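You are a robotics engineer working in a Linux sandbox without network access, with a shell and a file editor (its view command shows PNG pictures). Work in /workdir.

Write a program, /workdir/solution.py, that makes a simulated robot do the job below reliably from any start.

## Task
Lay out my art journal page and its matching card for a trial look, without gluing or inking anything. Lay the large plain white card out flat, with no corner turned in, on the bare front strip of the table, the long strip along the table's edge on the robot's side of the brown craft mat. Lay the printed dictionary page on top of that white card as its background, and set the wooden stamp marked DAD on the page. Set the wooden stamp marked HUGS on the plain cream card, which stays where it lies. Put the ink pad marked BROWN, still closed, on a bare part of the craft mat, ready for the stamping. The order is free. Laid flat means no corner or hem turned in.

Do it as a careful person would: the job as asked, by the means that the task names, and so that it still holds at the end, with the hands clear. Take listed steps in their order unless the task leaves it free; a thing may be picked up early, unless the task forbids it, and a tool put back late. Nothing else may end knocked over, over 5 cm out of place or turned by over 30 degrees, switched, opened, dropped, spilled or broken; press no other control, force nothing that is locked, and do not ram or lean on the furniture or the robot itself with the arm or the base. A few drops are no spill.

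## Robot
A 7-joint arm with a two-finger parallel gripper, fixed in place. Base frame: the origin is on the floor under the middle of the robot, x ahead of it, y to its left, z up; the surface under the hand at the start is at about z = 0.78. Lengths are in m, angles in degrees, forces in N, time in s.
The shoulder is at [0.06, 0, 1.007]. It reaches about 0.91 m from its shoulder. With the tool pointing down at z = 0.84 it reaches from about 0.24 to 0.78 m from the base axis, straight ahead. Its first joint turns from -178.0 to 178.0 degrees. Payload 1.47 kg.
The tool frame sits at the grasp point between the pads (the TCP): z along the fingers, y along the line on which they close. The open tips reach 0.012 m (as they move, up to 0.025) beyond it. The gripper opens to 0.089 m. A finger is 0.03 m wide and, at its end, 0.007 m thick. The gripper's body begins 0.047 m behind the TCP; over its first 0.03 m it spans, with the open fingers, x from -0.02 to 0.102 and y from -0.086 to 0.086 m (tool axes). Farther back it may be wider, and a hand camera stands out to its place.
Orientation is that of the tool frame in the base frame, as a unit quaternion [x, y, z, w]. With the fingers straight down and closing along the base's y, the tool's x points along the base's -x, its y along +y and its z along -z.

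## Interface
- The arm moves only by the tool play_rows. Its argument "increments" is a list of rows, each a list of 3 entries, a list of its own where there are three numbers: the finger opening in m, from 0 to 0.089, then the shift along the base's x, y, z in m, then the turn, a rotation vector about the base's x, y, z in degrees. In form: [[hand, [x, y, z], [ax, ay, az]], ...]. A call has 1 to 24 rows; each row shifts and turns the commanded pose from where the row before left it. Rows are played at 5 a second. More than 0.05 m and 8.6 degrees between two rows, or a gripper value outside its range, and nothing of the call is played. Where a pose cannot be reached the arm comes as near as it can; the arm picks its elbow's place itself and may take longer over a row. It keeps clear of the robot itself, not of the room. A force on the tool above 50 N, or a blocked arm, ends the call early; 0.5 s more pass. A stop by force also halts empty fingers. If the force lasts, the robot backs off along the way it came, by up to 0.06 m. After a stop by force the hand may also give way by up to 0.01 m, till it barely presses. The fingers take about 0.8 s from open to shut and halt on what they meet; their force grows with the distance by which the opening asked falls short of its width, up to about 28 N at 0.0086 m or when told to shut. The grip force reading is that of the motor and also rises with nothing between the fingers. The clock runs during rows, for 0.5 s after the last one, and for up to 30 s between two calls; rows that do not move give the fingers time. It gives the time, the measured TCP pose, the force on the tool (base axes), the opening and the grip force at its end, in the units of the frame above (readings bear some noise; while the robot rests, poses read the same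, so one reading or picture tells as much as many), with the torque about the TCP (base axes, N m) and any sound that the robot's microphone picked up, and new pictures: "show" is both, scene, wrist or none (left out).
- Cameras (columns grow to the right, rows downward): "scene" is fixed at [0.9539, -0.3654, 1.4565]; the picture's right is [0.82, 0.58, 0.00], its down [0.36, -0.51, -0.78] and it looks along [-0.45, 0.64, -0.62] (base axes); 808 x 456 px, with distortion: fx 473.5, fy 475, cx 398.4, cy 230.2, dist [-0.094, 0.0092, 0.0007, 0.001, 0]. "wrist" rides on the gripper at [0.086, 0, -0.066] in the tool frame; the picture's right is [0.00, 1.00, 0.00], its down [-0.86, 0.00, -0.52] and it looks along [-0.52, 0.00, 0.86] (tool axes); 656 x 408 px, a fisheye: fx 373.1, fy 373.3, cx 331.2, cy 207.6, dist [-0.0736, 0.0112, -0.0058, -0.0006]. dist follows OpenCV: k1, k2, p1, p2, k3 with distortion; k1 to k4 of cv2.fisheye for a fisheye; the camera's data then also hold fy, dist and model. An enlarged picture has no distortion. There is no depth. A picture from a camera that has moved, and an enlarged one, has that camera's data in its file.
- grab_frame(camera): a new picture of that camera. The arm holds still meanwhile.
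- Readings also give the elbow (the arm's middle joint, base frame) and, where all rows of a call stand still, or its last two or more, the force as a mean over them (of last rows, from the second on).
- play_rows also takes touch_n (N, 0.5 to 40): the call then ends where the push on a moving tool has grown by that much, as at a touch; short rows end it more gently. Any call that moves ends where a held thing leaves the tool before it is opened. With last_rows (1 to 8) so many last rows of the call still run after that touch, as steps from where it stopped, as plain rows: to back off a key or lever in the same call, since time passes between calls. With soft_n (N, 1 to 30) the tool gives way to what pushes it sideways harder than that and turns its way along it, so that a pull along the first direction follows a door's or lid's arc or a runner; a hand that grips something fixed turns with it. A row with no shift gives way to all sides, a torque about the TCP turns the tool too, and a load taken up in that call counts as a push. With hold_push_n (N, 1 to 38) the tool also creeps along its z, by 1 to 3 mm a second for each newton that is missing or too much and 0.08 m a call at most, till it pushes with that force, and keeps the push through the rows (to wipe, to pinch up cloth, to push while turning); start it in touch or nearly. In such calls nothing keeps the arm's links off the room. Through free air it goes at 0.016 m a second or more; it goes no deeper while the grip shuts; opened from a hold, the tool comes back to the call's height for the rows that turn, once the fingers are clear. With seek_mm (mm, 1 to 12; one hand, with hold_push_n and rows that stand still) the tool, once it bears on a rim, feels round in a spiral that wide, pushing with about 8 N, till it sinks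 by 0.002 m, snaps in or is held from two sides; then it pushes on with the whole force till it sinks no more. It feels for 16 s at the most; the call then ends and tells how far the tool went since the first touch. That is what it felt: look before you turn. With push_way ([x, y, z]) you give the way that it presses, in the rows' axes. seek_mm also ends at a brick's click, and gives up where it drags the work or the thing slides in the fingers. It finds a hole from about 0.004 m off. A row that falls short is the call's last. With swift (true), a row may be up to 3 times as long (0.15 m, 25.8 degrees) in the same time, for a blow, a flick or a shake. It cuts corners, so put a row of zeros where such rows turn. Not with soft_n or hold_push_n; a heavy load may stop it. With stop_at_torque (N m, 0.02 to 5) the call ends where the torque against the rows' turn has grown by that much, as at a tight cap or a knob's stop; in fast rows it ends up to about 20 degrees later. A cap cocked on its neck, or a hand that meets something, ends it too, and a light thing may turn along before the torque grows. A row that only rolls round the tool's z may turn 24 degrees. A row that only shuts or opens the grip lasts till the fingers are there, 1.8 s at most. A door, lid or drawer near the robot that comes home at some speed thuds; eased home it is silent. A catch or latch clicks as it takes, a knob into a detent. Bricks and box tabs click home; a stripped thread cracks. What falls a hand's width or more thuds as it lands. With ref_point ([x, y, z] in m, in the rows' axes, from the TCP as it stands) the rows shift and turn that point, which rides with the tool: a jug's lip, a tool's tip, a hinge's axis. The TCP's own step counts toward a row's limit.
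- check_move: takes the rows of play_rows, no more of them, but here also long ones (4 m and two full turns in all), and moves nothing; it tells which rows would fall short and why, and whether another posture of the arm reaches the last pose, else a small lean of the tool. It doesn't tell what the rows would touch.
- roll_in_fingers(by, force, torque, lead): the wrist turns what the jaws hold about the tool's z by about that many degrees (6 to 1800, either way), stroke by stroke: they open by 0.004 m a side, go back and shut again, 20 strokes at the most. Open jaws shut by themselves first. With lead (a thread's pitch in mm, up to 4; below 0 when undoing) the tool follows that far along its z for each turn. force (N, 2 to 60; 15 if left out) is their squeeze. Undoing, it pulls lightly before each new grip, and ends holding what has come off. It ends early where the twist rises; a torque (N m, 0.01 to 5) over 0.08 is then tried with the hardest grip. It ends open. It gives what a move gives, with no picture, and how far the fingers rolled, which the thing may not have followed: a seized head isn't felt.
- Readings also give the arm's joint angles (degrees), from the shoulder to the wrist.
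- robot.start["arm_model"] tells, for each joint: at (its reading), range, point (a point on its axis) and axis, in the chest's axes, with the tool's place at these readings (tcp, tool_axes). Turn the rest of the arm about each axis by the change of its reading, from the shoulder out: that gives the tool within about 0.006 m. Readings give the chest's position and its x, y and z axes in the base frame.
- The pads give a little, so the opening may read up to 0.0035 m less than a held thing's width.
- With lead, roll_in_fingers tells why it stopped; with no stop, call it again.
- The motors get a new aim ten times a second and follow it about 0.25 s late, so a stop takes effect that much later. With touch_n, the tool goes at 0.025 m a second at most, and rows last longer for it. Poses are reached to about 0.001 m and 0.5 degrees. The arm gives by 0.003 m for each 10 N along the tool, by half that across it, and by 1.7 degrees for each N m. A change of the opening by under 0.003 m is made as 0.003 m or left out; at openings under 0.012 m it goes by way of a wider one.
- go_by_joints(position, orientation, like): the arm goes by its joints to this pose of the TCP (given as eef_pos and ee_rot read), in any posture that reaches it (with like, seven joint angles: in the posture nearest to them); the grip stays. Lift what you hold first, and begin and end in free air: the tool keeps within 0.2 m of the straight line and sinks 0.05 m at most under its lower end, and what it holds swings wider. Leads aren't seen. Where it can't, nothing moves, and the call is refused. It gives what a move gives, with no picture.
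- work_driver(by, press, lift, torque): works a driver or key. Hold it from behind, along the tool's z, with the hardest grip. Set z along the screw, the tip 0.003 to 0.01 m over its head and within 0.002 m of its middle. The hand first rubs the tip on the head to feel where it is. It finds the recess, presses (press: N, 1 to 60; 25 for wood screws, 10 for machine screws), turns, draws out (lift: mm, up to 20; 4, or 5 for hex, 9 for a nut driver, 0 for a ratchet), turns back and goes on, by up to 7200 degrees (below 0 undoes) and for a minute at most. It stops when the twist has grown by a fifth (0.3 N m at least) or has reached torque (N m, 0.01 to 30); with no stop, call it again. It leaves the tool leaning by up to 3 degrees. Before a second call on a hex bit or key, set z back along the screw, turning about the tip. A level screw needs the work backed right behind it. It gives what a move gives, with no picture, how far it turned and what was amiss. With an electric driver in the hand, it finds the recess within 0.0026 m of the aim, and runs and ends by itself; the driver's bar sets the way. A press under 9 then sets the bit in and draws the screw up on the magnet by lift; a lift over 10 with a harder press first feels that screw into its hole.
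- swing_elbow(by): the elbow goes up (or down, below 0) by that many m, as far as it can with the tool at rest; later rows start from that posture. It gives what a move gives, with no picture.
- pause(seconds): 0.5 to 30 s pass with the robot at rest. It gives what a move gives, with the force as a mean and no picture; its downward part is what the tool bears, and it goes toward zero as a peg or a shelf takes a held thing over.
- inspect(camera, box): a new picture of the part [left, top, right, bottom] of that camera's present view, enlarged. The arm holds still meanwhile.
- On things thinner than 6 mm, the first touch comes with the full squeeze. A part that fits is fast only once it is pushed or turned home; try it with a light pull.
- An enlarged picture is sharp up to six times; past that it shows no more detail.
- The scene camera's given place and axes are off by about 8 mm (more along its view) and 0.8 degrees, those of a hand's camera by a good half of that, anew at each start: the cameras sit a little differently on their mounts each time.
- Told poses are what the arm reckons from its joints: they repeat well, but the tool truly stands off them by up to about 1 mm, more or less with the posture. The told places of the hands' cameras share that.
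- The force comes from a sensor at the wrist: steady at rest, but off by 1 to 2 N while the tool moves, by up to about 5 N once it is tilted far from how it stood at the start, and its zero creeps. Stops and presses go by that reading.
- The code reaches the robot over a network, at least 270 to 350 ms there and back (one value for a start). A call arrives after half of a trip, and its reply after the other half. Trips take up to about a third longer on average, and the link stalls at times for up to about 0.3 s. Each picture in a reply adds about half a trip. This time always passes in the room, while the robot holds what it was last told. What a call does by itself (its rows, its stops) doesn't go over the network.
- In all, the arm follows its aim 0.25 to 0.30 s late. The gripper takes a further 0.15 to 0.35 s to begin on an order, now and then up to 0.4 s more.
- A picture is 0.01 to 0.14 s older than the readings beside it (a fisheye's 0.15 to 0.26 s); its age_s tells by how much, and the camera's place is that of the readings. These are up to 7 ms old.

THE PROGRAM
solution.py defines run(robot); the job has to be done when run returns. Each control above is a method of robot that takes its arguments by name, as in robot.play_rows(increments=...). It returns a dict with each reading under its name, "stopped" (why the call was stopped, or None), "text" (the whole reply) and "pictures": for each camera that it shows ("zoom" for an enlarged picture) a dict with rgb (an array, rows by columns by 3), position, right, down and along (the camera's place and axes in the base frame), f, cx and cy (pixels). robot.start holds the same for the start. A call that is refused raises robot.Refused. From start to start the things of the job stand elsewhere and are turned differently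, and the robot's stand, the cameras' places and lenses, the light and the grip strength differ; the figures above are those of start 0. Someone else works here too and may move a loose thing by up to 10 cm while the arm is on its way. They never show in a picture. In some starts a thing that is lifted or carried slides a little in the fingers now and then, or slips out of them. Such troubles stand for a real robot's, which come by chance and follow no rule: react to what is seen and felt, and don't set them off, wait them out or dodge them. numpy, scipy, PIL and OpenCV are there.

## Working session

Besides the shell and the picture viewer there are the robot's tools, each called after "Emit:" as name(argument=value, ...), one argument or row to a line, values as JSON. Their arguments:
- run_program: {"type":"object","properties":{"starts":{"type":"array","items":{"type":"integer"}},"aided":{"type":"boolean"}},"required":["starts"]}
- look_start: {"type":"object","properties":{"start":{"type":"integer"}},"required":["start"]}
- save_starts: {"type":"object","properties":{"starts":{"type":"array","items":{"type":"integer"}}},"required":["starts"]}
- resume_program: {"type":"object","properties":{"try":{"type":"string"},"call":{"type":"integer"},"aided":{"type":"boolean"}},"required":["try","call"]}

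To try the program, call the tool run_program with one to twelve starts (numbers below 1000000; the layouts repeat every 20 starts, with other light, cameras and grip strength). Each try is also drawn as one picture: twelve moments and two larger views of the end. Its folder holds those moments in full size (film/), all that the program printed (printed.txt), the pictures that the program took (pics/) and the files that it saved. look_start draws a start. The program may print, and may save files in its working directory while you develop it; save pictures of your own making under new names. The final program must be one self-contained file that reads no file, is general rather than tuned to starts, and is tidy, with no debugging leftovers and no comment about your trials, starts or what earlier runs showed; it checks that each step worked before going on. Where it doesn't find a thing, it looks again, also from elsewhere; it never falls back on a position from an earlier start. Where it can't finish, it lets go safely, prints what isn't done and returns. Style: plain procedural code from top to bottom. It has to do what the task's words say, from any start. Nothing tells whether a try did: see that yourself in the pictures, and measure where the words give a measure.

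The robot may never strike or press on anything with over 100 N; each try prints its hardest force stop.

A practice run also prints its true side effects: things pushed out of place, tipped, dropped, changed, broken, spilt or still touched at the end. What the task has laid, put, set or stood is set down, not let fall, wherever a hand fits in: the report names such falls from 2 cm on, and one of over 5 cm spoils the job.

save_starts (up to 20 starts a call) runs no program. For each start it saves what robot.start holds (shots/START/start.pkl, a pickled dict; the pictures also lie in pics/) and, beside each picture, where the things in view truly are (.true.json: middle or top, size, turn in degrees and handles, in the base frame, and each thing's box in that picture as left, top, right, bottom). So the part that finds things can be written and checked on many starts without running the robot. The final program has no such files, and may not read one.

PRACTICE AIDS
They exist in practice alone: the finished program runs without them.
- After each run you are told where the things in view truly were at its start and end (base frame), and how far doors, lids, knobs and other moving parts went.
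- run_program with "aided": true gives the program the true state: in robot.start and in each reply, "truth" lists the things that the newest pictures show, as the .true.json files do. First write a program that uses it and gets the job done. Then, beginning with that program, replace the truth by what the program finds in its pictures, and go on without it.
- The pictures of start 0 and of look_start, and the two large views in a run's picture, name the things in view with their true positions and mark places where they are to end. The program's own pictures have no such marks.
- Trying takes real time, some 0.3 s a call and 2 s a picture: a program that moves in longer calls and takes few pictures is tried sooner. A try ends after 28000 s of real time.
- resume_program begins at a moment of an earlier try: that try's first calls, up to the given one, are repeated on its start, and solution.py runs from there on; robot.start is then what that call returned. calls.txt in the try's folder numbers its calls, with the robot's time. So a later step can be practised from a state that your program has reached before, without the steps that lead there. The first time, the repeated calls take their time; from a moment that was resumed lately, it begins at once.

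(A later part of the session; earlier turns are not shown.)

Emit:
run_program(
  starts=[200,201,202,203,205,206,208,212,216,217,220,221],
)

```text
start 200: the program ran to its end; ended at 291 s after 155 calls; force stops 0; side effects: none; picture: runs/012_start200/film.png
truly, at the start (base frame, m): white journal card middle [0.545, 0.559, 0.781], its own corners [[0.423, 0.541, 0.781], [0.518, 0.438, 0.781], [0.667, 0.576, 0.781], [0.573, 0.679, 0.781]], 100% lying open; table front strip top [0.361, 0.29, 0.78], turned -45.0 degrees; dictionary page middle [0.64, 0.502, 0.781], its own corners [[0.518, 0.469, 0.781], [0.641, 0.375, 0.783], [0.761, 0.536, 0.783], [0.639, 0.629, 0.781]], 100% lying open; rubber stamp middle [0.304, 0.487, 0.793], turned 47.0 degrees; rubber stamp middle [0.8, 0.036, 0.793], turned 18.0 degrees; cream card panel middle [0.694, 0.468, 0.781], its own corners [[0.616, 0.407, 0.781], [0.722, 0.374, 0.781], [0.771, 0.528, 0.781], [0.665, 0.562, 0.781]], 100% lying open; ink pad middle [0.56, 0.098, 0.788], turned -27.0 degrees; craft mat top [0.58, 0.552, 0.78], turned -45.0 degrees
truly, at the end (base frame, m): white journal card middle [0.369, 0.306, 0.78], its own corners [[0.344, 0.427, 0.78], [0.247, 0.326, 0.781], [0.393, 0.185, 0.78], [0.49, 0.286, 0.78]], 100% lying open; table front strip top [0.361, 0.29, 0.78], turned -45.0 degrees; dictionary page middle [0.364, 0.301, 0.781], its own corners [[0.345, 0.426, 0.781], [0.237, 0.314, 0.783], [0.383, 0.176, 0.783], [0.49, 0.286, 0.781]], 100% lying open; rubber stamp middle [0.365, 0.302, 0.793], turned 30.0 degrees; rubber stamp middle [0.695, 0.468, 0.794], turned 51.0 degrees; cream card panel middle [0.693, 0.467, 0.781], its own corners [[0.616,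 0.407, 0.781], [0.721, 0.372, 0.781], [0.771, 0.526, 0.781], [0.666, 0.561, 0.781]], 100% lying open; ink pad middle [0.526, 0.509, 0.789], turned 18.0 degrees; craft mat top [0.58, 0.552, 0.78], turned -45.0 degrees; brown ink pad lid middle [0.526, 0.509, 0.798], turned to -0.0 degrees (shut 0.0, open 105.0); marker middle [0.731, 0.348, 0.787], turned -28.0 degrees; burnisher middle [0.327, 0.688, 0.783], turned 42.0 degrees; marker cap middle [0.758, 0.401, 0.787], turned -28.0 degrees; glue stick cap middle [0.466, 0.828, 0.863], turned -45.0 degrees; glue stick middle [0.466, 0.828, 0.823], turned -45.0 degrees
truly, parts that move: brown ink pad lid turns from 0 (shut) to 105 (open) degrees: -0 at the start, -0 to 0.4 on the way, -0 at the end; screw handle turns from 0 (shut) to 360 (open) degrees: 0 at the start, 0 to 0 on the way, 0 at the end; press crank turns from 0 (shut) to 360 (open) degrees: -0 at the start, -0 to -0 on the way, -0 at the end; blue ink pad lid turns from 0 (shut) to 105 (open) degrees: -0 at the start, -0 to -0 on the way, -0 at the end; press platen slides from 0 (shut) to 41 (open) mm: 0 at the start, 0 to 0 on the way, 0 at the end; embossing folder turns from 0 (shut) to 97 (open) degrees: -0 at the start, -0 to -0 on the way, -0 at the end; press carriage slides from 0 (shut) to 265 (open) mm: -0 at the start, -0 to -0 on the way, -0 at the end
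The trial layout is done.

start 201: the program ran to its end; ended at 316 s after 152 calls; force stops 0; side effects: none; picture: runs/012_start201/film.png
truly, at the start (base frame, m): white journal card middle [0.51, 0.594, 0.781], its own corners [[0.388, 0.577, 0.781], [0.482, 0.474, 0.781], [0.632, 0.611, 0.781], [0.537, 0.714, 0.781]], 100% lying open; table front strip top [0.325, 0.325, 0.78], turned -45.0 degrees; dictionary page middle [0.604, 0.537, 0.781], its own corners [[0.482, 0.504, 0.781], [0.606, 0.41, 0.783], [0.726, 0.571, 0.783], [0.604, 0.664, 0.781]], 100% lying open; rubber stamp middle [0.08, 0.606, 0.793], turned -28.0 degrees; rubber stamp middle [0.829, 0.181, 0.793], turned -118.0 degrees; cream card panel middle [0.658, 0.503, 0.781], its own corners [[0.581, 0.442, 0.781], [0.687, 0.409, 0.781], [0.736, 0.563, 0.781], [0.63, 0.597, 0.781]], 100% lying open; ink pad middle [0.588, 0.169, 0.788], turned 111.0 degrees; craft mat top [0.544, 0.587, 0.78], turned -45.0 degrees; brown ink pad lid middle [0.588, 0.169, 0.798], turned to -0.0 degrees (shut 0.0, open 105.0)
truly, at the end (base frame, m): white journal card middle [0.333, 0.337, 0.78], its own corners [[0.31, 0.458, 0.78], [0.212, 0.358, 0.781], [0.356, 0.216, 0.78], [0.454, 0.315, 0.78]], 100% lying open; table front strip top [0.325, 0.325, 0.78], turned -45.0 degrees; dictionary page middle [0.328, 0.333, 0.781], its own corners [[0.31, 0.459, 0.781], [0.201, 0.348, 0.783], [0.346, 0.208, 0.783], [0.454, 0.318, 0.781]], 100% lying open; rubber stamp middle [0.33, 0.335, 0.793], turned -69.0 degrees; rubber stamp middle [0.66, 0.502, 0.794], turned -94.0 degrees; cream card panel middle [0.658, 0.505, 0.781], its own corners [[0.582, 0.443, 0.781], [0.688,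 0.412, 0.781], [0.734, 0.567, 0.781], [0.627, 0.599, 0.781]], 100% lying open; ink pad middle [0.488, 0.545, 0.789], turned 141.0 degrees; craft mat top [0.544, 0.587, 0.78], turned -45.0 degrees; brown ink pad lid middle [0.488, 0.545, 0.798], turned to -0.0 degrees (shut 0.0, open 105.0); marker middle [0.695, 0.383, 0.787], turned -28.0 degrees; marker cap middle [0.723, 0.436, 0.787], turned -28.0 degrees; burnisher middle [0.291, 0.723, 0.783], turned 42.0 degrees; glue stick cap middle [0.431, 0.863, 0.863], turned -45.0 degrees; glue stick middle [0.431, 0.863, 0.823], turned -45.0 degrees
truly, parts that move: brown ink pad lid turns from 0 (shut) to 105 (open) degrees: -0 at the start, -0 to -0 on the way, -0 at the end; screw handle turns from 0 (shut) to 360 (open) degrees: 0 at the start, 0 to 0 on the way, 0 at the end; blue ink pad lid turns from 0 (shut) to 105 (open) degrees: -0 at the start, -0 to -0 on the way, -0 at the end; press platen slides from 0 (shut) to 41 (open) mm: 0 at the start, 0 to 0 on the way, 0 at the end; press crank turns from 0 (shut) to 360 (open) degrees: -0 at the start, -0 to -0 on the way, -0 at the end; embossing folder turns from 0 (shut) to 97 (open) degrees: -0 at the start, -0 to -0 on the way, -0 at the end; press carriage slides from 0 (shut) to 265 (open) mm: -0 at the start, -0 to -0 on the way, -0 at the end; press roller turns from 0 (shut) to 360 (open) degrees: -0 at the start, -0 to -0 on the way, -0 at the end
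The trial layout is done.

start 202: the program ran to its end; ended at 331 s after 170 calls; force stops 0; side effects: none; picture: runs/012_start202/film.png
truly, at the start (base frame, m): white journal card middle [0.51, 0.523, 0.781], its own corners [[0.388, 0.506, 0.781], [0.482, 0.403, 0.781], [0.632, 0.54, 0.781], [0.537, 0.643, 0.781]], 100% lying open; table front strip top [0.325, 0.255, 0.78], turned -45.0 degrees; dictionary page middle [0.604, 0.467, 0.781], its own corners [[0.482, 0.433, 0.781], [0.606, 0.339, 0.783], [0.726, 0.501, 0.783], [0.604, 0.593, 0.781]], 100% lying open; rubber stamp middle [0.32, 0.359, 0.793], turned -160.0 degrees; rubber stamp middle [0.778, 0.099, 0.793], turned 175.0 degrees; cream card panel middle [0.659, 0.432, 0.781], its own corners [[0.581, 0.372, 0.781], [0.687, 0.338, 0.781], [0.736, 0.493, 0.781], [0.63, 0.526, 0.781]], 100% lying open; ink pad middle [0.611, 0.031, 0.788], turned -10.0 degrees; craft mat top [0.544, 0.516, 0.78], turned -45.0 degrees; burnisher middle [0.291, 0.653, 0.783], turned 42.0 degrees
truly, at the end (base frame, m): white journal card middle [0.34, 0.282, 0.78], its own corners [[0.314, 0.403, 0.78], [0.218, 0.3, 0.781], [0.367, 0.162, 0.78], [0.462, 0.264, 0.78]], 100% lying open; table front strip top [0.325, 0.255, 0.78], turned -45.0 degrees; dictionary page middle [0.331, 0.273, 0.781], its own corners [[0.313, 0.398, 0.781], [0.205, 0.286, 0.783], [0.351, 0.148, 0.783], [0.457, 0.259, 0.781]], 100% lying open; rubber stamp middle [0.328, 0.273, 0.793], turned -164.0 degrees; rubber stamp middle [0.659, 0.435, 0.794], turned -159.0 degrees; cream card panel middle [0.659, 0.432, 0.781], its own corners [[0.581, 0.372, 0.781], [0.687, 0.338, 0.781], [0.736, 0.493, 0.781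], [0.63, 0.526, 0.781]], 100% lying open; ink pad middle [0.486, 0.476, 0.789], turned 33.0 degrees; craft mat top [0.544, 0.516, 0.78], turned -45.0 degrees; brown ink pad lid middle [0.486, 0.476, 0.798], turned to -0.0 degrees (shut 0.0, open 105.0); burnisher middle [0.291, 0.653, 0.783], turned 42.0 degrees; marker middle [0.695, 0.313, 0.787], turned -28.0 degrees; marker cap middle [0.723, 0.366, 0.787], turned -28.0 degrees; glue stick cap middle [0.431, 0.792, 0.863], turned -45.0 degrees; glue stick middle [0.431, 0.792, 0.823], turned -45.0 degrees
truly, parts that move: brown ink pad lid turns from 0 (shut) to 105 (open) degrees: -0 at the start, -0 to -0 on the way, -0 at the end; screw handle turns from 0 (shut) to 360 (open) degrees: 0 at the start, 0 to 0 on the way, 0 at the end; press crank turns from 0 (shut) to 360 (open) degrees: -0 at the start, -0 to -0 on the way, -0 at the end; blue ink pad lid turns from 0 (shut) to 105 (open) degrees: -0 at the start, -0 to -0 on the way, -0 at the end; embossing folder turns from 0 (shut) to 97 (open) degrees: -0 at the start, -0 to -0 on the way, -0 at the end; press carriage slides from 0 (shut) to 265 (open) mm: -0 at the start, -0 to -0 on the way, -0 at the end; press platen slides from 0 (shut) to 41 (open) mm: 0 at the start, 0 to 0 on the way, 0 at the end
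The trial layout is done.

start 203: the program ran to its end; ended at 456 s after 237 calls; force stops 0; side effects: none; picture: runs/012_start203/film.png
truly, at the start (base frame, m): white journal card middle [0.545, 0.559, 0.781], its own corners [[0.423, 0.541, 0.781], [0.518, 0.438, 0.781], [0.667, 0.576, 0.781], [0.573, 0.679, 0.781]], 100% lying open; table front strip top [0.361, 0.29, 0.78], turned -45.0 degrees; dictionary page middle [0.64, 0.502, 0.781], its own corners [[0.518, 0.469, 0.781], [0.641, 0.375, 0.783], [0.761, 0.536, 0.783], [0.639, 0.629, 0.781]], 100% lying open; rubber stamp middle [0.029, 0.61, 0.793], turned -65.0 degrees; rubber stamp middle [0.795, 0.282, 0.793], turned 170.0 degrees; cream card panel middle [0.694, 0.468, 0.781], its own corners [[0.616, 0.407, 0.781], [0.722, 0.374, 0.781], [0.771, 0.528, 0.781], [0.665, 0.562, 0.781]], 100% lying open; ink pad middle [0.462, 0.131, 0.788], turned -117.0 degrees; craft mat top [0.58, 0.552, 0.78], turned -45.0 degrees; brown ink pad lid middle [0.462, 0.131, 0.798], turned to -0.0 degrees (shut 0.0, open 105.0)
truly, at the end (base frame, m): white journal card middle [0.366, 0.305, 0.78], its own corners [[0.343, 0.426, 0.78], [0.245, 0.327, 0.781], [0.389, 0.184, 0.78], [0.487, 0.284, 0.78]], 100% lying open; table front strip top [0.361, 0.29, 0.78], turned -45.0 degrees; dictionary page middle [0.358, 0.296, 0.781], its own corners [[0.34, 0.421, 0.781], [0.231, 0.31, 0.783], [0.376, 0.171, 0.783], [0.483, 0.28, 0.781]], 100% lying open; rubber stamp middle [0.355, 0.297, 0.793], turned -105.0 degrees; rubber stamp middle [0.692, 0.468, 0.794], turned -159.0 degrees; cream card panel middle [0.697, 0.469, 0.781], its own corners [[0.62, 0.409, 0.781], [0.726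, 0.375, 0.781], [0.775, 0.529, 0.781], [0.669, 0.563, 0.781]], 100% lying open; ink pad middle [0.523, 0.511, 0.789], turned -72.0 degrees; craft mat top [0.58, 0.552, 0.78], turned -45.0 degrees; brown ink pad lid middle [0.523, 0.511, 0.798], turned to -0.0 degrees (shut 0.0, open 105.0); marker middle [0.724, 0.342, 0.787], turned -33.0 degrees; burnisher middle [0.327, 0.688, 0.783], turned 42.0 degrees; marker cap middle [0.756, 0.392, 0.787], turned -33.0 degrees; glue stick cap middle [0.466, 0.828, 0.863], turned -45.0 degrees; glue stick middle [0.466, 0.828, 0.823], turned -45.0 degrees
truly, parts that move: brown ink pad lid turns from 0 (shut) to 105 (open) degrees: -0 at the start, -0 to -0 on the way, -0 at the end; screw handle turns from 0 (shut) to 360 (open) degrees: 0 at the start, 0 to 0 on the way, 0 at the end; press crank turns from 0 (shut) to 360 (open) degrees: -0 at the start, -0 to -0 on the way, -0 at the end; blue ink pad lid turns from 0 (shut) to 105 (open) degrees: -0 at the start, -0 to -0 on the way, -0 at the end; embossing folder turns from 0 (shut) to 97 (open) degrees: -0 at the start, -0 to -0 on the way, -0 at the end; press carriage slides from 0 (shut) to 265 (open) mm: -0 at the start, -0 to -0 on the way, -0 at the end
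The trial layout is done.

start 205: the program ran to its end; ended at 298 s after 155 calls; force stops 0; side effects: none; picture: runs/012_start205/film.png
truly, at the start (base frame, m): white journal card middle [0.439, 0.594, 0.781], its own corners [[0.317, 0.577, 0.781], [0.412, 0.474, 0.781], [0.561, 0.611, 0.781], [0.467, 0.714, 0.781]], 100% lying open; table front strip top [0.254, 0.325, 0.78], turned -45.0 degrees; dictionary page middle [0.534, 0.537, 0.781], its own corners [[0.412, 0.504, 0.781], [0.535, 0.41, 0.783], [0.655, 0.571, 0.783], [0.533, 0.664, 0.781]], 100% lying open; rubber stamp middle [0.094, 0.514, 0.793], turned 166.0 degrees; rubber stamp middle [0.767, 0.278, 0.793], turned 25.0 degrees; cream card panel middle [0.588, 0.503, 0.781], its own corners [[0.51, 0.442, 0.781], [0.616, 0.409, 0.781], [0.665, 0.563, 0.781], [0.559, 0.597, 0.781]], 100% lying open; ink pad middle [0.497, 0.032, 0.788], turned -143.0 degrees; craft mat top [0.474, 0.587, 0.78], turned -45.0 degrees; brown ink pad lid middle [0.497, 0.032, 0.798], turned to -0.0 degrees (shut 0.0, open 105.0)
truly, at the end (base frame, m): white journal card middle [0.259, 0.344, 0.78], its own corners [[0.235, 0.465, 0.78], [0.138, 0.365, 0.781], [0.283, 0.223, 0.78], [0.381, 0.324, 0.78]], 100% lying open; table front strip top [0.254, 0.325, 0.78], turned -45.0 degrees; dictionary page middle [0.251, 0.336, 0.781], its own corners [[0.233, 0.462, 0.781], [0.125, 0.35, 0.783], [0.27, 0.212, 0.783], [0.377, 0.322, 0.781]], 100% lying open; rubber stamp middle [0.255, 0.342, 0.793], turned 135.0 degrees; rubber stamp middle [0.589, 0.504, 0.794], turned 44.0 degrees; cream card panel middle [0.587, 0.502, 0.781], its own corners [[0.51, 0.442, 0.781], [0.616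, 0.408, 0.781], [0.665, 0.563, 0.781], [0.559, 0.596, 0.781]], 100% lying open; ink pad middle [0.419, 0.547, 0.789], turned -93.0 degrees; craft mat top [0.474, 0.587, 0.78], turned -45.0 degrees; brown ink pad lid middle [0.419, 0.547, 0.798], turned to -0.0 degrees (shut 0.0, open 105.0); marker middle [0.625, 0.383, 0.787], turned -28.0 degrees; marker cap middle [0.652, 0.436, 0.787], turned -28.0 degrees; burnisher middle [0.221, 0.723, 0.783], turned 42.0 degrees; glue stick cap middle [0.36, 0.863, 0.863], turned -45.0 degrees; glue stick middle [0.36, 0.863, 0.823], turned -45.0 degrees
truly, parts that move: brown ink pad lid turns from 0 (shut) to 105 (open) degrees: -0 at the start, -0 to -0 on the way, -0 at the end; screw handle turns from 0 (shut) to 360 (open) degrees: 0 at the start, 0 to 0 on the way, 0 at the end; press crank turns from 0 (shut) to 360 (open) degrees: -0 at the start, -0 to -0 on the way, -0 at the end; blue ink pad lid turns from 0 (shut) to 105 (open) degrees: -0 at the start, -0 to -0 on the way, -0 at the end; press platen slides from 0 (shut) to 41 (open) mm: 0 at the start, 0 to 0 on the way, 0 at the end; embossing folder turns from 0 (shut) to 97 (open) degrees: -0 at the start, -0 to -0 on the way, -0 at the end; press carriage slides from 0 (shut) to 265 (open) mm: -0 at the start, -0 to -0 on the way, -0 at the end
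The trial layout is done.

start 206: the program ran to its end; ended at 303 s after 153 calls; force stops 0; side effects: none; picture: runs/012_start206/film.png
truly, at the start (base frame, m): white journal card middle [0.404, 0.558, 0.781], its own corners [[0.282, 0.541, 0.781], [0.376, 0.438, 0.781], [0.526, 0.576, 0.781], [0.431, 0.679, 0.781]], 100% lying open; table front strip top [0.219, 0.29, 0.78], turned -45.0 degrees; dictionary page middle [0.498, 0.502, 0.781], its own corners [[0.376, 0.469, 0.781], [0.5, 0.375, 0.783], [0.62, 0.536, 0.783], [0.498, 0.629, 0.781]], 100% lying open; rubber stamp middle [0.015, 0.555, 0.793], turned 72.0 degrees; rubber stamp middle [0.67, 0.088, 0.793], turned 37.0 degrees; cream card panel middle [0.552, 0.468, 0.781], its own corners [[0.475, 0.407, 0.781], [0.581, 0.374, 0.781], [0.63, 0.528, 0.781], [0.524, 0.562, 0.781]], 100% lying open; ink pad middle [0.332, 0.088, 0.788], turned -35.0 degrees; craft mat top [0.438, 0.552, 0.78], turned -45.0 degrees; burnisher middle [0.185, 0.688, 0.783], turned 42.0 degrees
truly, at the end (base frame, m): white journal card middle [0.223, 0.308, 0.78], its own corners [[0.198, 0.429, 0.78], [0.102, 0.327, 0.781], [0.249, 0.188, 0.78], [0.345, 0.289, 0.78]], 100% lying open; table front strip top [0.219, 0.29, 0.78], turned -45.0 degrees; dictionary page middle [0.215, 0.3, 0.781], its own corners [[0.195, 0.425, 0.781], [0.088, 0.312, 0.783], [0.236, 0.176, 0.783], [0.341, 0.287, 0.781]], 100% lying open; rubber stamp middle [0.219, 0.305, 0.793], turned 33.0 degrees; rubber stamp middle [0.553, 0.468, 0.794], turned 73.0 degrees; cream card panel middle [0.553, 0.468, 0.781], its own corners [[0.475, 0.408, 0.781], [0.581, 0.374, 0.781], [0.63, 0.528, 0.781], [0.524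, 0.562, 0.781]], 100% lying open; ink pad middle [0.386, 0.51, 0.789], turned -3.0 degrees; craft mat top [0.438, 0.552, 0.78], turned -45.0 degrees; brown ink pad lid middle [0.386, 0.51, 0.798], turned to -0.0 degrees (shut 0.0, open 105.0)
truly, parts that move: screw handle turns from 0 (shut) to 360 (open) degrees: 0 at the start, 0 to 0 on the way, 0 at the end; brown ink pad lid turns from 0 (shut) to 105 (open) degrees: -0 at the start, -0 to 0.6 on the way, -0 at the end; press crank turns from 0 (shut) to 360 (open) degrees: -0 at the start, -0 to -0 on the way, -0 at the end; blue ink pad lid turns from 0 (shut) to 105 (open) degrees: -0 at the start, -0 to -0 on the way, -0 at the end; press platen slides from 0 (shut) to 41 (open) mm: 0 at the start, 0 to 0 on the way, 0 at the end; embossing folder turns from 0 (shut) to 97 (open) degrees: -0 at the start, -0 to -0 on the way, -0 at the end; press carriage slides from 0 (shut) to 265 (open) mm: -0 at the start, -0 to -0 on the way, -0 at the end; press roller turns from 0 (shut) to 360 (open) degrees: -0 at the start, -0 to -0 on the way, -0 at the end
The trial layout is done.

start 208: the program ran to its end; ended at 347 s after 184 calls; force stops 0; side effects: none; picture: runs/012_start208/film.png
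truly, at the start (base frame, m): white journal card middle [0.475, 0.559, 0.781], its own corners [[0.353, 0.541, 0.781], [0.447, 0.438, 0.781], [0.597, 0.576, 0.781], [0.502, 0.679, 0.781]], 100% lying open; table front strip top [0.29, 0.29, 0.78], turned -45.0 degrees; dictionary page middle [0.569, 0.502, 0.781], its own corners [[0.447, 0.469, 0.781], [0.571, 0.375, 0.783], [0.691, 0.536, 0.783], [0.569, 0.629, 0.781]], 100% lying open; rubber stamp middle [0.034, 0.498, 0.793], turned 43.0 degrees; rubber stamp middle [0.744, 0.281, 0.793], turned -60.0 degrees; cream card panel middle [0.623, 0.468, 0.781], its own corners [[0.546, 0.407, 0.781], [0.652, 0.374, 0.781], [0.701, 0.528, 0.781], [0.595, 0.562, 0.781]], 100% lying open; ink pad middle [0.411, 0.243, 0.788], turned -2.0 degrees; craft mat top [0.509, 0.552, 0.78], turned -45.0 degrees; brown ink pad lid middle [0.411, 0.243, 0.798], turned to -0.0 degrees (shut 0.0, open 105.0); burnisher middle [0.256, 0.688, 0.783], turned 42.0 degrees
truly, at the end (base frame, m): white journal card middle [0.297, 0.303, 0.78], its own corners [[0.272, 0.423, 0.78], [0.176, 0.323, 0.781], [0.322, 0.182, 0.78], [0.419, 0.282, 0.78]], 100% lying open; table front strip top [0.29, 0.29, 0.78], turned -45.0 degrees; dictionary page middle [0.289, 0.296, 0.781], its own corners [[0.272, 0.422, 0.781], [0.163, 0.311, 0.783], [0.307, 0.171, 0.783], [0.415, 0.28, 0.781]], 100% lying open; rubber stamp middle [0.293, 0.299, 0.793], turned 7.0 degrees; rubber stamp middle [0.624, 0.47, 0.794], turned -35.0 degrees; cream card panel middle [0.623, 0.468, 0.781], its own corners [[0.546, 0.407, 0.781], [0.652, 0.374, 0.781], [0.701, 0.528, 0.781], [0.595, 0.562, 0.781]], 100% lying open; ink pad middle [0.442, 0.523, 0.789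], turned 24.0 degrees; craft mat top [0.509, 0.552, 0.78], turned -45.0 degrees; brown ink pad lid middle [0.442, 0.523, 0.798], turned to -0.0 degrees (shut 0.0, open 105.0); burnisher middle [0.256, 0.688, 0.783], turned 42.0 degrees; marker middle [0.66, 0.348, 0.787], turned -28.0 degrees; marker cap middle [0.688, 0.401, 0.787], turned -28.0 degrees; glue stick cap middle [0.396, 0.827, 0.863], turned -45.0 degrees; glue stick middle [0.396, 0.827, 0.823], turned -45.0 degrees
truly, parts that move: brown ink pad lid turns from 0 (shut) to 105 (open) degrees: -0 at the start, -0 to -0 on the way, -0 at the end; screw handle turns from 0 (shut) to 360 (open) degrees: 0 at the start, 0 to 0 on the way, 0 at the end; press platen slides from 0 (shut) to 41 (open) mm: 0 at the start, 0 to 0 on the way, 0 at the end; press crank turns from 0 (shut) to 360 (open) degrees: -0 at the start, -0 to -0 on the way, -0 at the end; blue ink pad lid turns from 0 (shut) to 105 (open) degrees: -0 at the start, -0 to -0 on the way, -0 at the end; embossing folder turns from 0 (shut) to 97 (open) degrees: -0 at the start, -0 to -0 on the way, -0 at the end; press carriage slides from 0 (shut) to 265 (open) mm: -0 at the start, -0 to -0 on the way, -0 at the end
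The trial layout is done.

start 212: the program ran to its end; ended at 297 s after 150 calls; force stops 0; side effects: none; picture: runs/012_start212/film.png
truly, at the start (base frame, m): white journal card middle [0.475, 0.559, 0.781], its own corners [[0.353, 0.541, 0.781], [0.447, 0.438, 0.781], [0.597, 0.576, 0.781], [0.502, 0.679, 0.781]], 100% lying open; table front strip top [0.29, 0.29, 0.78], turned -45.0 degrees; dictionary page middle [0.569, 0.502, 0.781], its own corners [[0.447, 0.469, 0.781], [0.571, 0.375, 0.783], [0.691, 0.536, 0.783], [0.569, 0.629, 0.781]], 100% lying open; rubber stamp middle [0.198, 0.506, 0.793], turned 137.0 degrees; rubber stamp middle [0.794, 0.079, 0.793], turned -162.0 degrees; cream card panel middle [0.623, 0.468, 0.781], its own corners [[0.546, 0.407, 0.781], [0.652, 0.374, 0.781], [0.701, 0.528, 0.781], [0.595, 0.562, 0.781]], 100% lying open; ink pad middle [0.511, -0.046, 0.788], turned -102.0 degrees; craft mat top [0.509, 0.552, 0.78], turned -45.0 degrees; marker middle [0.66, 0.348, 0.787], turned -28.0 degrees
truly, at the end (base frame, m): white journal card middle [0.299, 0.306, 0.78], its own corners [[0.275, 0.426, 0.78], [0.177, 0.326, 0.781], [0.323, 0.185, 0.78], [0.42, 0.285, 0.78]], 100% lying open; table front strip top [0.29, 0.29, 0.78], turned -45.0 degrees; dictionary page middle [0.291, 0.298, 0.781], its own corners [[0.273, 0.424, 0.781], [0.165, 0.313, 0.783], [0.309, 0.173, 0.783], [0.417, 0.283, 0.781]], 100% lying open; rubber stamp middle [0.295, 0.301, 0.793], turned 112.0 degrees; rubber stamp middle [0.625, 0.468, 0.794], turned -126.0 degrees; cream card panel middle [0.623, 0.468, 0.781], its own corners [[0.546, 0.407, 0.781], [0.652, 0.374, 0.781], [0.701, 0.528, 0.781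], [0.595, 0.562, 0.781]], 100% lying open; ink pad middle [0.454, 0.509, 0.789], turned -38.0 degrees; craft mat top [0.509, 0.552, 0.78], turned -45.0 degrees; brown ink pad lid middle [0.454, 0.509, 0.798], turned to -0.0 degrees (shut 0.0, open 105.0)
truly, parts that move: screw handle turns from 0 (shut) to 360 (open) degrees: 0 at the start, 0 to 0 on the way, 0 at the end; brown ink pad lid turns from 0 (shut) to 105 (open) degrees: -0 at the start, -0 to -0 on the way, -0 at the end; press crank turns from 0 (shut) to 360 (open) degrees: -0 at the start, -0 to -0 on the way, -0 at the end; blue ink pad lid turns from 0 (shut) to 105 (open) degrees: -0 at the start, -0 to -0 on the way, -0 at the end; press platen slides from 0 (shut) to 41 (open) mm: 0 at the start, 0 to 0 on the way, 0 at the end; embossing folder turns from 0 (shut) to 97 (open) degrees: -0 at the start, -0 to -0 on the way, -0 at the end; press carriage slides from 0 (shut) to 265 (open) mm: -0 at the start, -0 to -0 on the way, -0 at the end
The trial layout is done.

start 216: the program ran to its end; ended at 392 s after 213 calls; force stops 0; side effects: none; picture: runs/012_start216/film.png
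truly, at the start (base frame, m): white journal card middle [0.475, 0.629, 0.781], its own corners [[0.352, 0.612, 0.781], [0.447, 0.509, 0.781], [0.597, 0.646, 0.781], [0.502, 0.749, 0.781]], 100% lying open; table front strip top [0.29, 0.361, 0.78], turned -45.0 degrees; dictionary page middle [0.569, 0.573, 0.781], its own corners [[0.447, 0.539, 0.781], [0.571, 0.445, 0.783], [0.691, 0.607, 0.783], [0.568, 0.699, 0.781]], 100% lying open; rubber stamp middle [0.189, 0.354, 0.793], turned 120.0 degrees; rubber stamp middle [0.711, 0.228, 0.793], turned 169.0 degrees; cream card panel middle [0.623, 0.538, 0.781], its own corners [[0.546, 0.478, 0.781], [0.652, 0.444, 0.781], [0.7, 0.599, 0.781], [0.595, 0.632, 0.781]], 100% lying open; ink pad middle [0.427, 0.361, 0.788], turned 40.0 degrees; craft mat top [0.509, 0.622, 0.78], turned -45.0 degrees; brown ink pad lid middle [0.427, 0.361, 0.798], turned to -0.0 degrees (shut 0.0, open 105.0)
truly, at the end (base frame, m): white journal card middle [0.293, 0.375, 0.78], its own corners [[0.27, 0.496, 0.78], [0.172, 0.397, 0.781], [0.316, 0.254, 0.78], [0.415, 0.353, 0.78]], 100% lying open; table front strip top [0.29, 0.361, 0.78], turned -45.0 degrees; dictionary page middle [0.286, 0.368, 0.781], its own corners [[0.27, 0.494, 0.781], [0.159, 0.384, 0.783], [0.302, 0.243, 0.783], [0.411, 0.351, 0.781]], 100% lying open; rubber stamp middle [0.287, 0.372, 0.793], turned 103.0 degrees; rubber stamp middle [0.618, 0.531, 0.794], turned -137.0 degrees; cream card panel middle [0.623, 0.538, 0.781], its own corners [[0.546, 0.478, 0.781], [0.652, 0.444, 0.781], [0.7, 0.599, 0.781], [0.595, 0.632, 0.781]], 100% lying open; ink pad middle [0.453, 0.582, 0.789], turned 56.0 degrees; craft mat top [0.509, 0.622, 0.78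], turned -45.0 degrees; brown ink pad lid middle [0.453, 0.582, 0.798], turned to -0.0 degrees (shut 0.0, open 105.0); marker middle [0.66, 0.419, 0.787], turned -28.0 degrees; marker cap middle [0.688, 0.472, 0.787], turned -28.0 degrees; burnisher middle [0.256, 0.759, 0.783], turned 42.0 degrees; glue stick cap middle [0.396, 0.898, 0.863], turned -45.0 degrees; glue stick middle [0.396, 0.898, 0.823], turned -45.0 degrees
truly, parts that move: brown ink pad lid turns from 0 (shut) to 105 (open) degrees: -0 at the start, -0 to -0 on the way, -0 at the end; screw handle turns from 0 (shut) to 360 (open) degrees: 0 at the start, 0 to 0 on the way, 0 at the end; press crank turns from 0 (shut) to 360 (open) degrees: -0 at the start, -0 to -0 on the way, -0 at the end; blue ink pad lid turns from 0 (shut) to 105 (open) degrees: -0 at the start, -0 to -0 on the way, -0 at the end; press platen slides from 0 (shut) to 41 (open) mm: 0 at the start, 0 to 0 on the way, 0 at the end
The trial layout is done.

start 217: the program ran to its end; ended at 383 s after 205 calls; force stops 0; side effects: none; picture: runs/012_start217/film.png
truly, at the start (base frame, m): white journal card middle [0.475, 0.559, 0.781], its own corners [[0.353, 0.541, 0.781], [0.447, 0.438, 0.781], [0.597, 0.576, 0.781], [0.502, 0.679, 0.781]], 100% lying open; table front strip top [0.29, 0.29, 0.78], turned -45.0 degrees; dictionary page middle [0.569, 0.502, 0.781], its own corners [[0.447, 0.469, 0.781], [0.571, 0.375, 0.783], [0.691, 0.536, 0.783], [0.569, 0.629, 0.781]], 100% lying open; rubber stamp middle [0.0, 0.525, 0.793], turned 28.0 degrees; rubber stamp middle [0.751, 0.034, 0.793], turned -97.0 degrees; cream card panel middle [0.623, 0.468, 0.781], its own corners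 [[0.546, 0.407, 0.781], [0.652, 0.374, 0.781], [0.701, 0.528, 0.781], [0.595, 0.562, 0.781]], 100% lying open; ink pad middle [0.581, -0.102, 0.788], turned -30.0 degrees; craft mat top [0.509, 0.552, 0.78], turned -45.0 degrees; marker middle [0.66, 0.348, 0.787], turned -28.0 degrees
truly, at the end (base frame, m): white journal card middle [0.295, 0.303, 0.78], its own corners [[0.271, 0.424, 0.78], [0.173, 0.324, 0.781], [0.318, 0.183, 0.78], [0.416, 0.282, 0.78]], 100% lying open; table front strip top [0.29, 0.29, 0.78], turned -45.0 degrees; dictionary page middle [0.287, 0.296, 0.781], its own corners [[0.269, 0.421, 0.781], [0.161, 0.31, 0.783], [0.306, 0.171, 0.783], [0.413, 0.28, 0.781]], 100% lying open; rubber stamp middle [0.29, 0.298, 0.793], turned -8.0 degrees; rubber stamp middle [0.624, 0.468, 0.794], turned -50.0 degrees; cream card panel middle [0.623, 0.468, 0.781], its own corners [[0.545, 0.407, 0.781], [0.651, 0.374, 0.781], [0.7, 0.528, 0.781], [0.594, 0.562, 0.781]], 100% lying open; ink pad middle [0.454, 0.51, 0.789], turned 37.0 degrees; craft mat top [0.509, 0.552, 0.78], turned -45.0 degrees; brown ink pad lid middle [0.454, 0.51, 0.798], turned to -0.0 degrees (shut 0.0, open 105.0); marker middle [0.66, 0.348, 0.787], turned -28.0 degrees; marker cap middle [0.688, 0.401, 0.787], turned -28.0 degrees; burnisher middle [0.256, 0.688, 0.783], turned 42.0 degrees; glue stick cap middle [0.396, 0.827, 0.863], turned -45.0 degrees; glue stick middle [0.396, 0.827, 0.823], turned -45.0 degrees
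truly, parts that move: screw handle turns from 0 (shut) to 360 (open) degrees: 0 at the start, 0 to 0 on the way, 0 at the end; press platen slides from 0 (shut) to 41 (open) mm: 0 at the start, 0 to 0 on the way, 0 at the end; brown ink pad lid turns from 0 (shut) to 105 (open) degrees: -0 at the start, -0 to -0 on the way, -0 at the end; press crank turns from 0 (shut) to 360 (open) degrees: -0 at the start, -0 to -0 on the way, -0 at the end; blue ink pad lid turns from 0 (shut) to 105 (open) degrees: -0 at the start, -0 to -0 on the way, -0 at the end; embossing folder turns from 0 (shut) to 97 (open) degrees: -0 at the start, -0 to -0 on the way, -0 at the end; press carriage slides from 0 (shut) to 265 (open) mm: -0 at the start, -0 to -0 on the way, -0 at the end; press roller turns from 0 (shut) to 360 (open) degrees: -0 at the start, -0 to -0 on the way, -0 at the end
The trial layout is done.

start 220: the program ran to its end; ended at 292 s after 150 calls; force stops 0; side effects: none; picture: runs/012_start220/film.png
truly, at the start (base frame, m): white journal card middle [0.545, 0.558, 0.781], its own corners [[0.423, 0.541, 0.781], [0.518, 0.438, 0.781], [0.667, 0.575, 0.781], [0.573, 0.678, 0.781]], 100% lying open; table front strip top [0.361, 0.29, 0.78], turned -45.0 degrees; dictionary page middle [0.64, 0.502, 0.781], its own corners [[0.518, 0.468, 0.781], [0.641, 0.375, 0.783], [0.762, 0.536, 0.783], [0.639, 0.628, 0.781]], 100% lying open; rubber stamp middle [0.304, 0.486, 0.793], turned 47.0 degrees; rubber stamp middle [0.8, 0.035, 0.793], turned 17.0 degrees; cream card panel middle [0.694, 0.467, 0.781], its own corners [[0.617, 0.407, 0.781], [0.722, 0.373, 0.781], [0.771, 0.528, 0.781], [0.666, 0.561, 0.781]], 100% lying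 open; ink pad middle [0.56, 0.098, 0.788], turned -27.0 degrees; craft mat top [0.58, 0.552, 0.78], turned -45.0 degrees; brown ink pad lid middle [0.56, 0.098, 0.798], turned to -0.0 degrees (shut 0.0, open 105.0)
truly, at the end (base frame, m): white journal card middle [0.366, 0.306, 0.78], its own corners [[0.341, 0.427, 0.78], [0.244, 0.326, 0.781], [0.391, 0.185, 0.78], [0.487, 0.286, 0.78]], 100% lying open; table front strip top [0.361, 0.29, 0.78], turned -45.0 degrees; dictionary page middle [0.361, 0.299, 0.781], its own corners [[0.344, 0.425, 0.781], [0.235, 0.314, 0.783], [0.379, 0.175, 0.783], [0.487, 0.284, 0.781]], 100% lying open; rubber stamp middle [0.363, 0.303, 0.793], turned 30.0 degrees; rubber stamp middle [0.695, 0.469, 0.794], turned 51.0 degrees; cream card panel middle [0.694, 0.467, 0.781], its own corners [[0.616, 0.406, 0.781], [0.722, 0.373, 0.781], [0.771, 0.528, 0.781], [0.665, 0.561, 0.781]], 100% lying open; ink pad middle [0.525, 0.511, 0.789], turned 3.0 degrees; craft mat top [0.58, 0.552, 0.78], turned -45.0 degrees; brown ink pad lid middle [0.525, 0.511, 0.798], turned to -0.0 degrees (shut 0.0, open 105.0); burnisher middle [0.327, 0.688, 0.783], turned 42.0 degrees; marker middle [0.731, 0.348, 0.787], turned -28.0 degrees; marker cap middle [0.759, 0.401, 0.787], turned -28.0 degrees; glue stick cap middle [0.467, 0.827, 0.863], turned -45.0 degrees; glue stick middle [0.467, 0.827, 0.823], turned -45.0 degrees
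truly, parts that move: brown ink pad lid turns from 0 (shut) to 105 (open) degrees: -0 at the start, -0 to -0 on the way, -0 at the end; screw handle turns from 0 (shut) to 360 (open) degrees: 0 at the start, 0 to 0 on the way, 0 at the end; press crank turns from 0 (shut) to 360 (open) degrees: -0 at the start, -0 to -0 on the way, -0 at the end; blue ink pad lid turns from 0 (shut) to 105 (open) degrees: -0 at the start, -0 to -0 on the way, -0 at the end; press platen slides from 0 (shut) to 41 (open) mm: 0 at the start, 0 to 0 on the way, 0 at the end
The trial layout is done.

start 221: the program ran to its end; ended at 300 s after 151 calls; force stops 0; side effects: none; picture: runs/012_start221/film.png
truly, at the start (base frame, m): white journal card middle [0.51, 0.594, 0.781], its own corners [[0.388, 0.577, 0.781], [0.483, 0.474, 0.781], [0.632, 0.611, 0.781], [0.538, 0.714, 0.781]], 100% lying open; table front strip top [0.325, 0.325, 0.78], turned -45.0 degrees; dictionary page middle [0.605, 0.537, 0.781], its own corners [[0.482, 0.504, 0.781], [0.606, 0.41, 0.783], [0.726, 0.571, 0.783], [0.604, 0.664, 0.781]], 100% lying open; rubber stamp middle [0.08, 0.606, 0.793], turned -28.0 degrees; rubber stamp middle [0.829, 0.18, 0.793], turned -118.0 degrees; cream card panel middle [0.659, 0.503, 0.781], its own corners [[0.581, 0.442, 0.781], [0.687, 0.409, 0.781], [0.736, 0.563, 0.781], [0.63, 0.597, 0.781]], 100% lying open; ink pad middle [0.588, 0.169, 0.788], turned 111.0 degrees; craft mat top [0.544, 0.587, 0.78], turned -45.0 degrees
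truly, at the end (base frame, m): white journal card middle [0.331, 0.339, 0.78], its own corners [[0.307, 0.46, 0.78], [0.21, 0.36, 0.781], [0.355, 0.219, 0.78], [0.453, 0.318, 0.78]], 100% lying open; table front strip top [0.325, 0.325, 0.78], turned -45.0 degrees; dictionary page middle [0.326, 0.335, 0.781], its own corners [[0.308, 0.46, 0.781], [0.2, 0.349, 0.783], [0.345, 0.21, 0.783], [0.452, 0.32, 0.781]], 100% lying open; rubber stamp middle [0.327, 0.337, 0.793], turned -68.0 degrees; rubber stamp middle [0.658, 0.503, 0.794], turned -94.0 degrees; cream card panel middle [0.658, 0.505, 0.781], its own corners [[0.582, 0.443, 0.781], [0.688, 0.411, 0.781], [0.735, 0.566, 0.781], [0.629, 0.598, 0.781]], 100% lying open; ink pad middle [0.486, 0.546, 0.789], turned 141.0 degrees; craft mat top [0.544, 0.587, 0.78], turned -45.0 degrees; brown ink pad lid middle [0.486, 0.546, 0.798], turned to -0.0 degrees (shut 0.0, open 105.0); marker middle [0.696, 0.383, 0.787], turned -28.0 degrees; burnisher middle [0.292, 0.723, 0.783], turned 42.0 degrees; marker cap middle [0.723, 0.436, 0.787], turned -28.0 degrees; glue stick cap middle [0.431, 0.863, 0.863], turned -45.0 degrees; glue stick middle [0.431, 0.863, 0.823], turned -45.0 degrees
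truly, parts that move: brown ink pad lid turns from 0 (shut) to 105 (open) degrees: -0 at the start, -0 to -0 on the way, -0 at the end; screw handle turns from 0 (shut) to 360 (open) degrees: 0 at the start, 0 to 0 on the way, 0 at the end; press crank turns from 0 (shut) to 360 (open) degrees: -0 at the start, -0 to -0 on the way, -0 at the end; blue ink pad lid turns from 0 (shut) to 105 (open) degrees: -0 at the start, -0 to -0 on the way, -0 at the end; press platen slides from 0 (shut) to 41 (open) mm: 0 at the start, 0 to 0 on the way, 0 at the end; embossing folder turns from 0 (shut) to 97 (open) degrees: -0 at the start, -0 to -0 on the way, -0 at the end; press carriage slides from 0 (shut) to 265 (open) mm: -0 at the start, -0 to -0 on the way, -0 at the end; press roller turns from 0 (shut) to 360 (open) degrees: -0 at the start, -0 to -0 on the way, -0 at the end
The trial layout is done.
```

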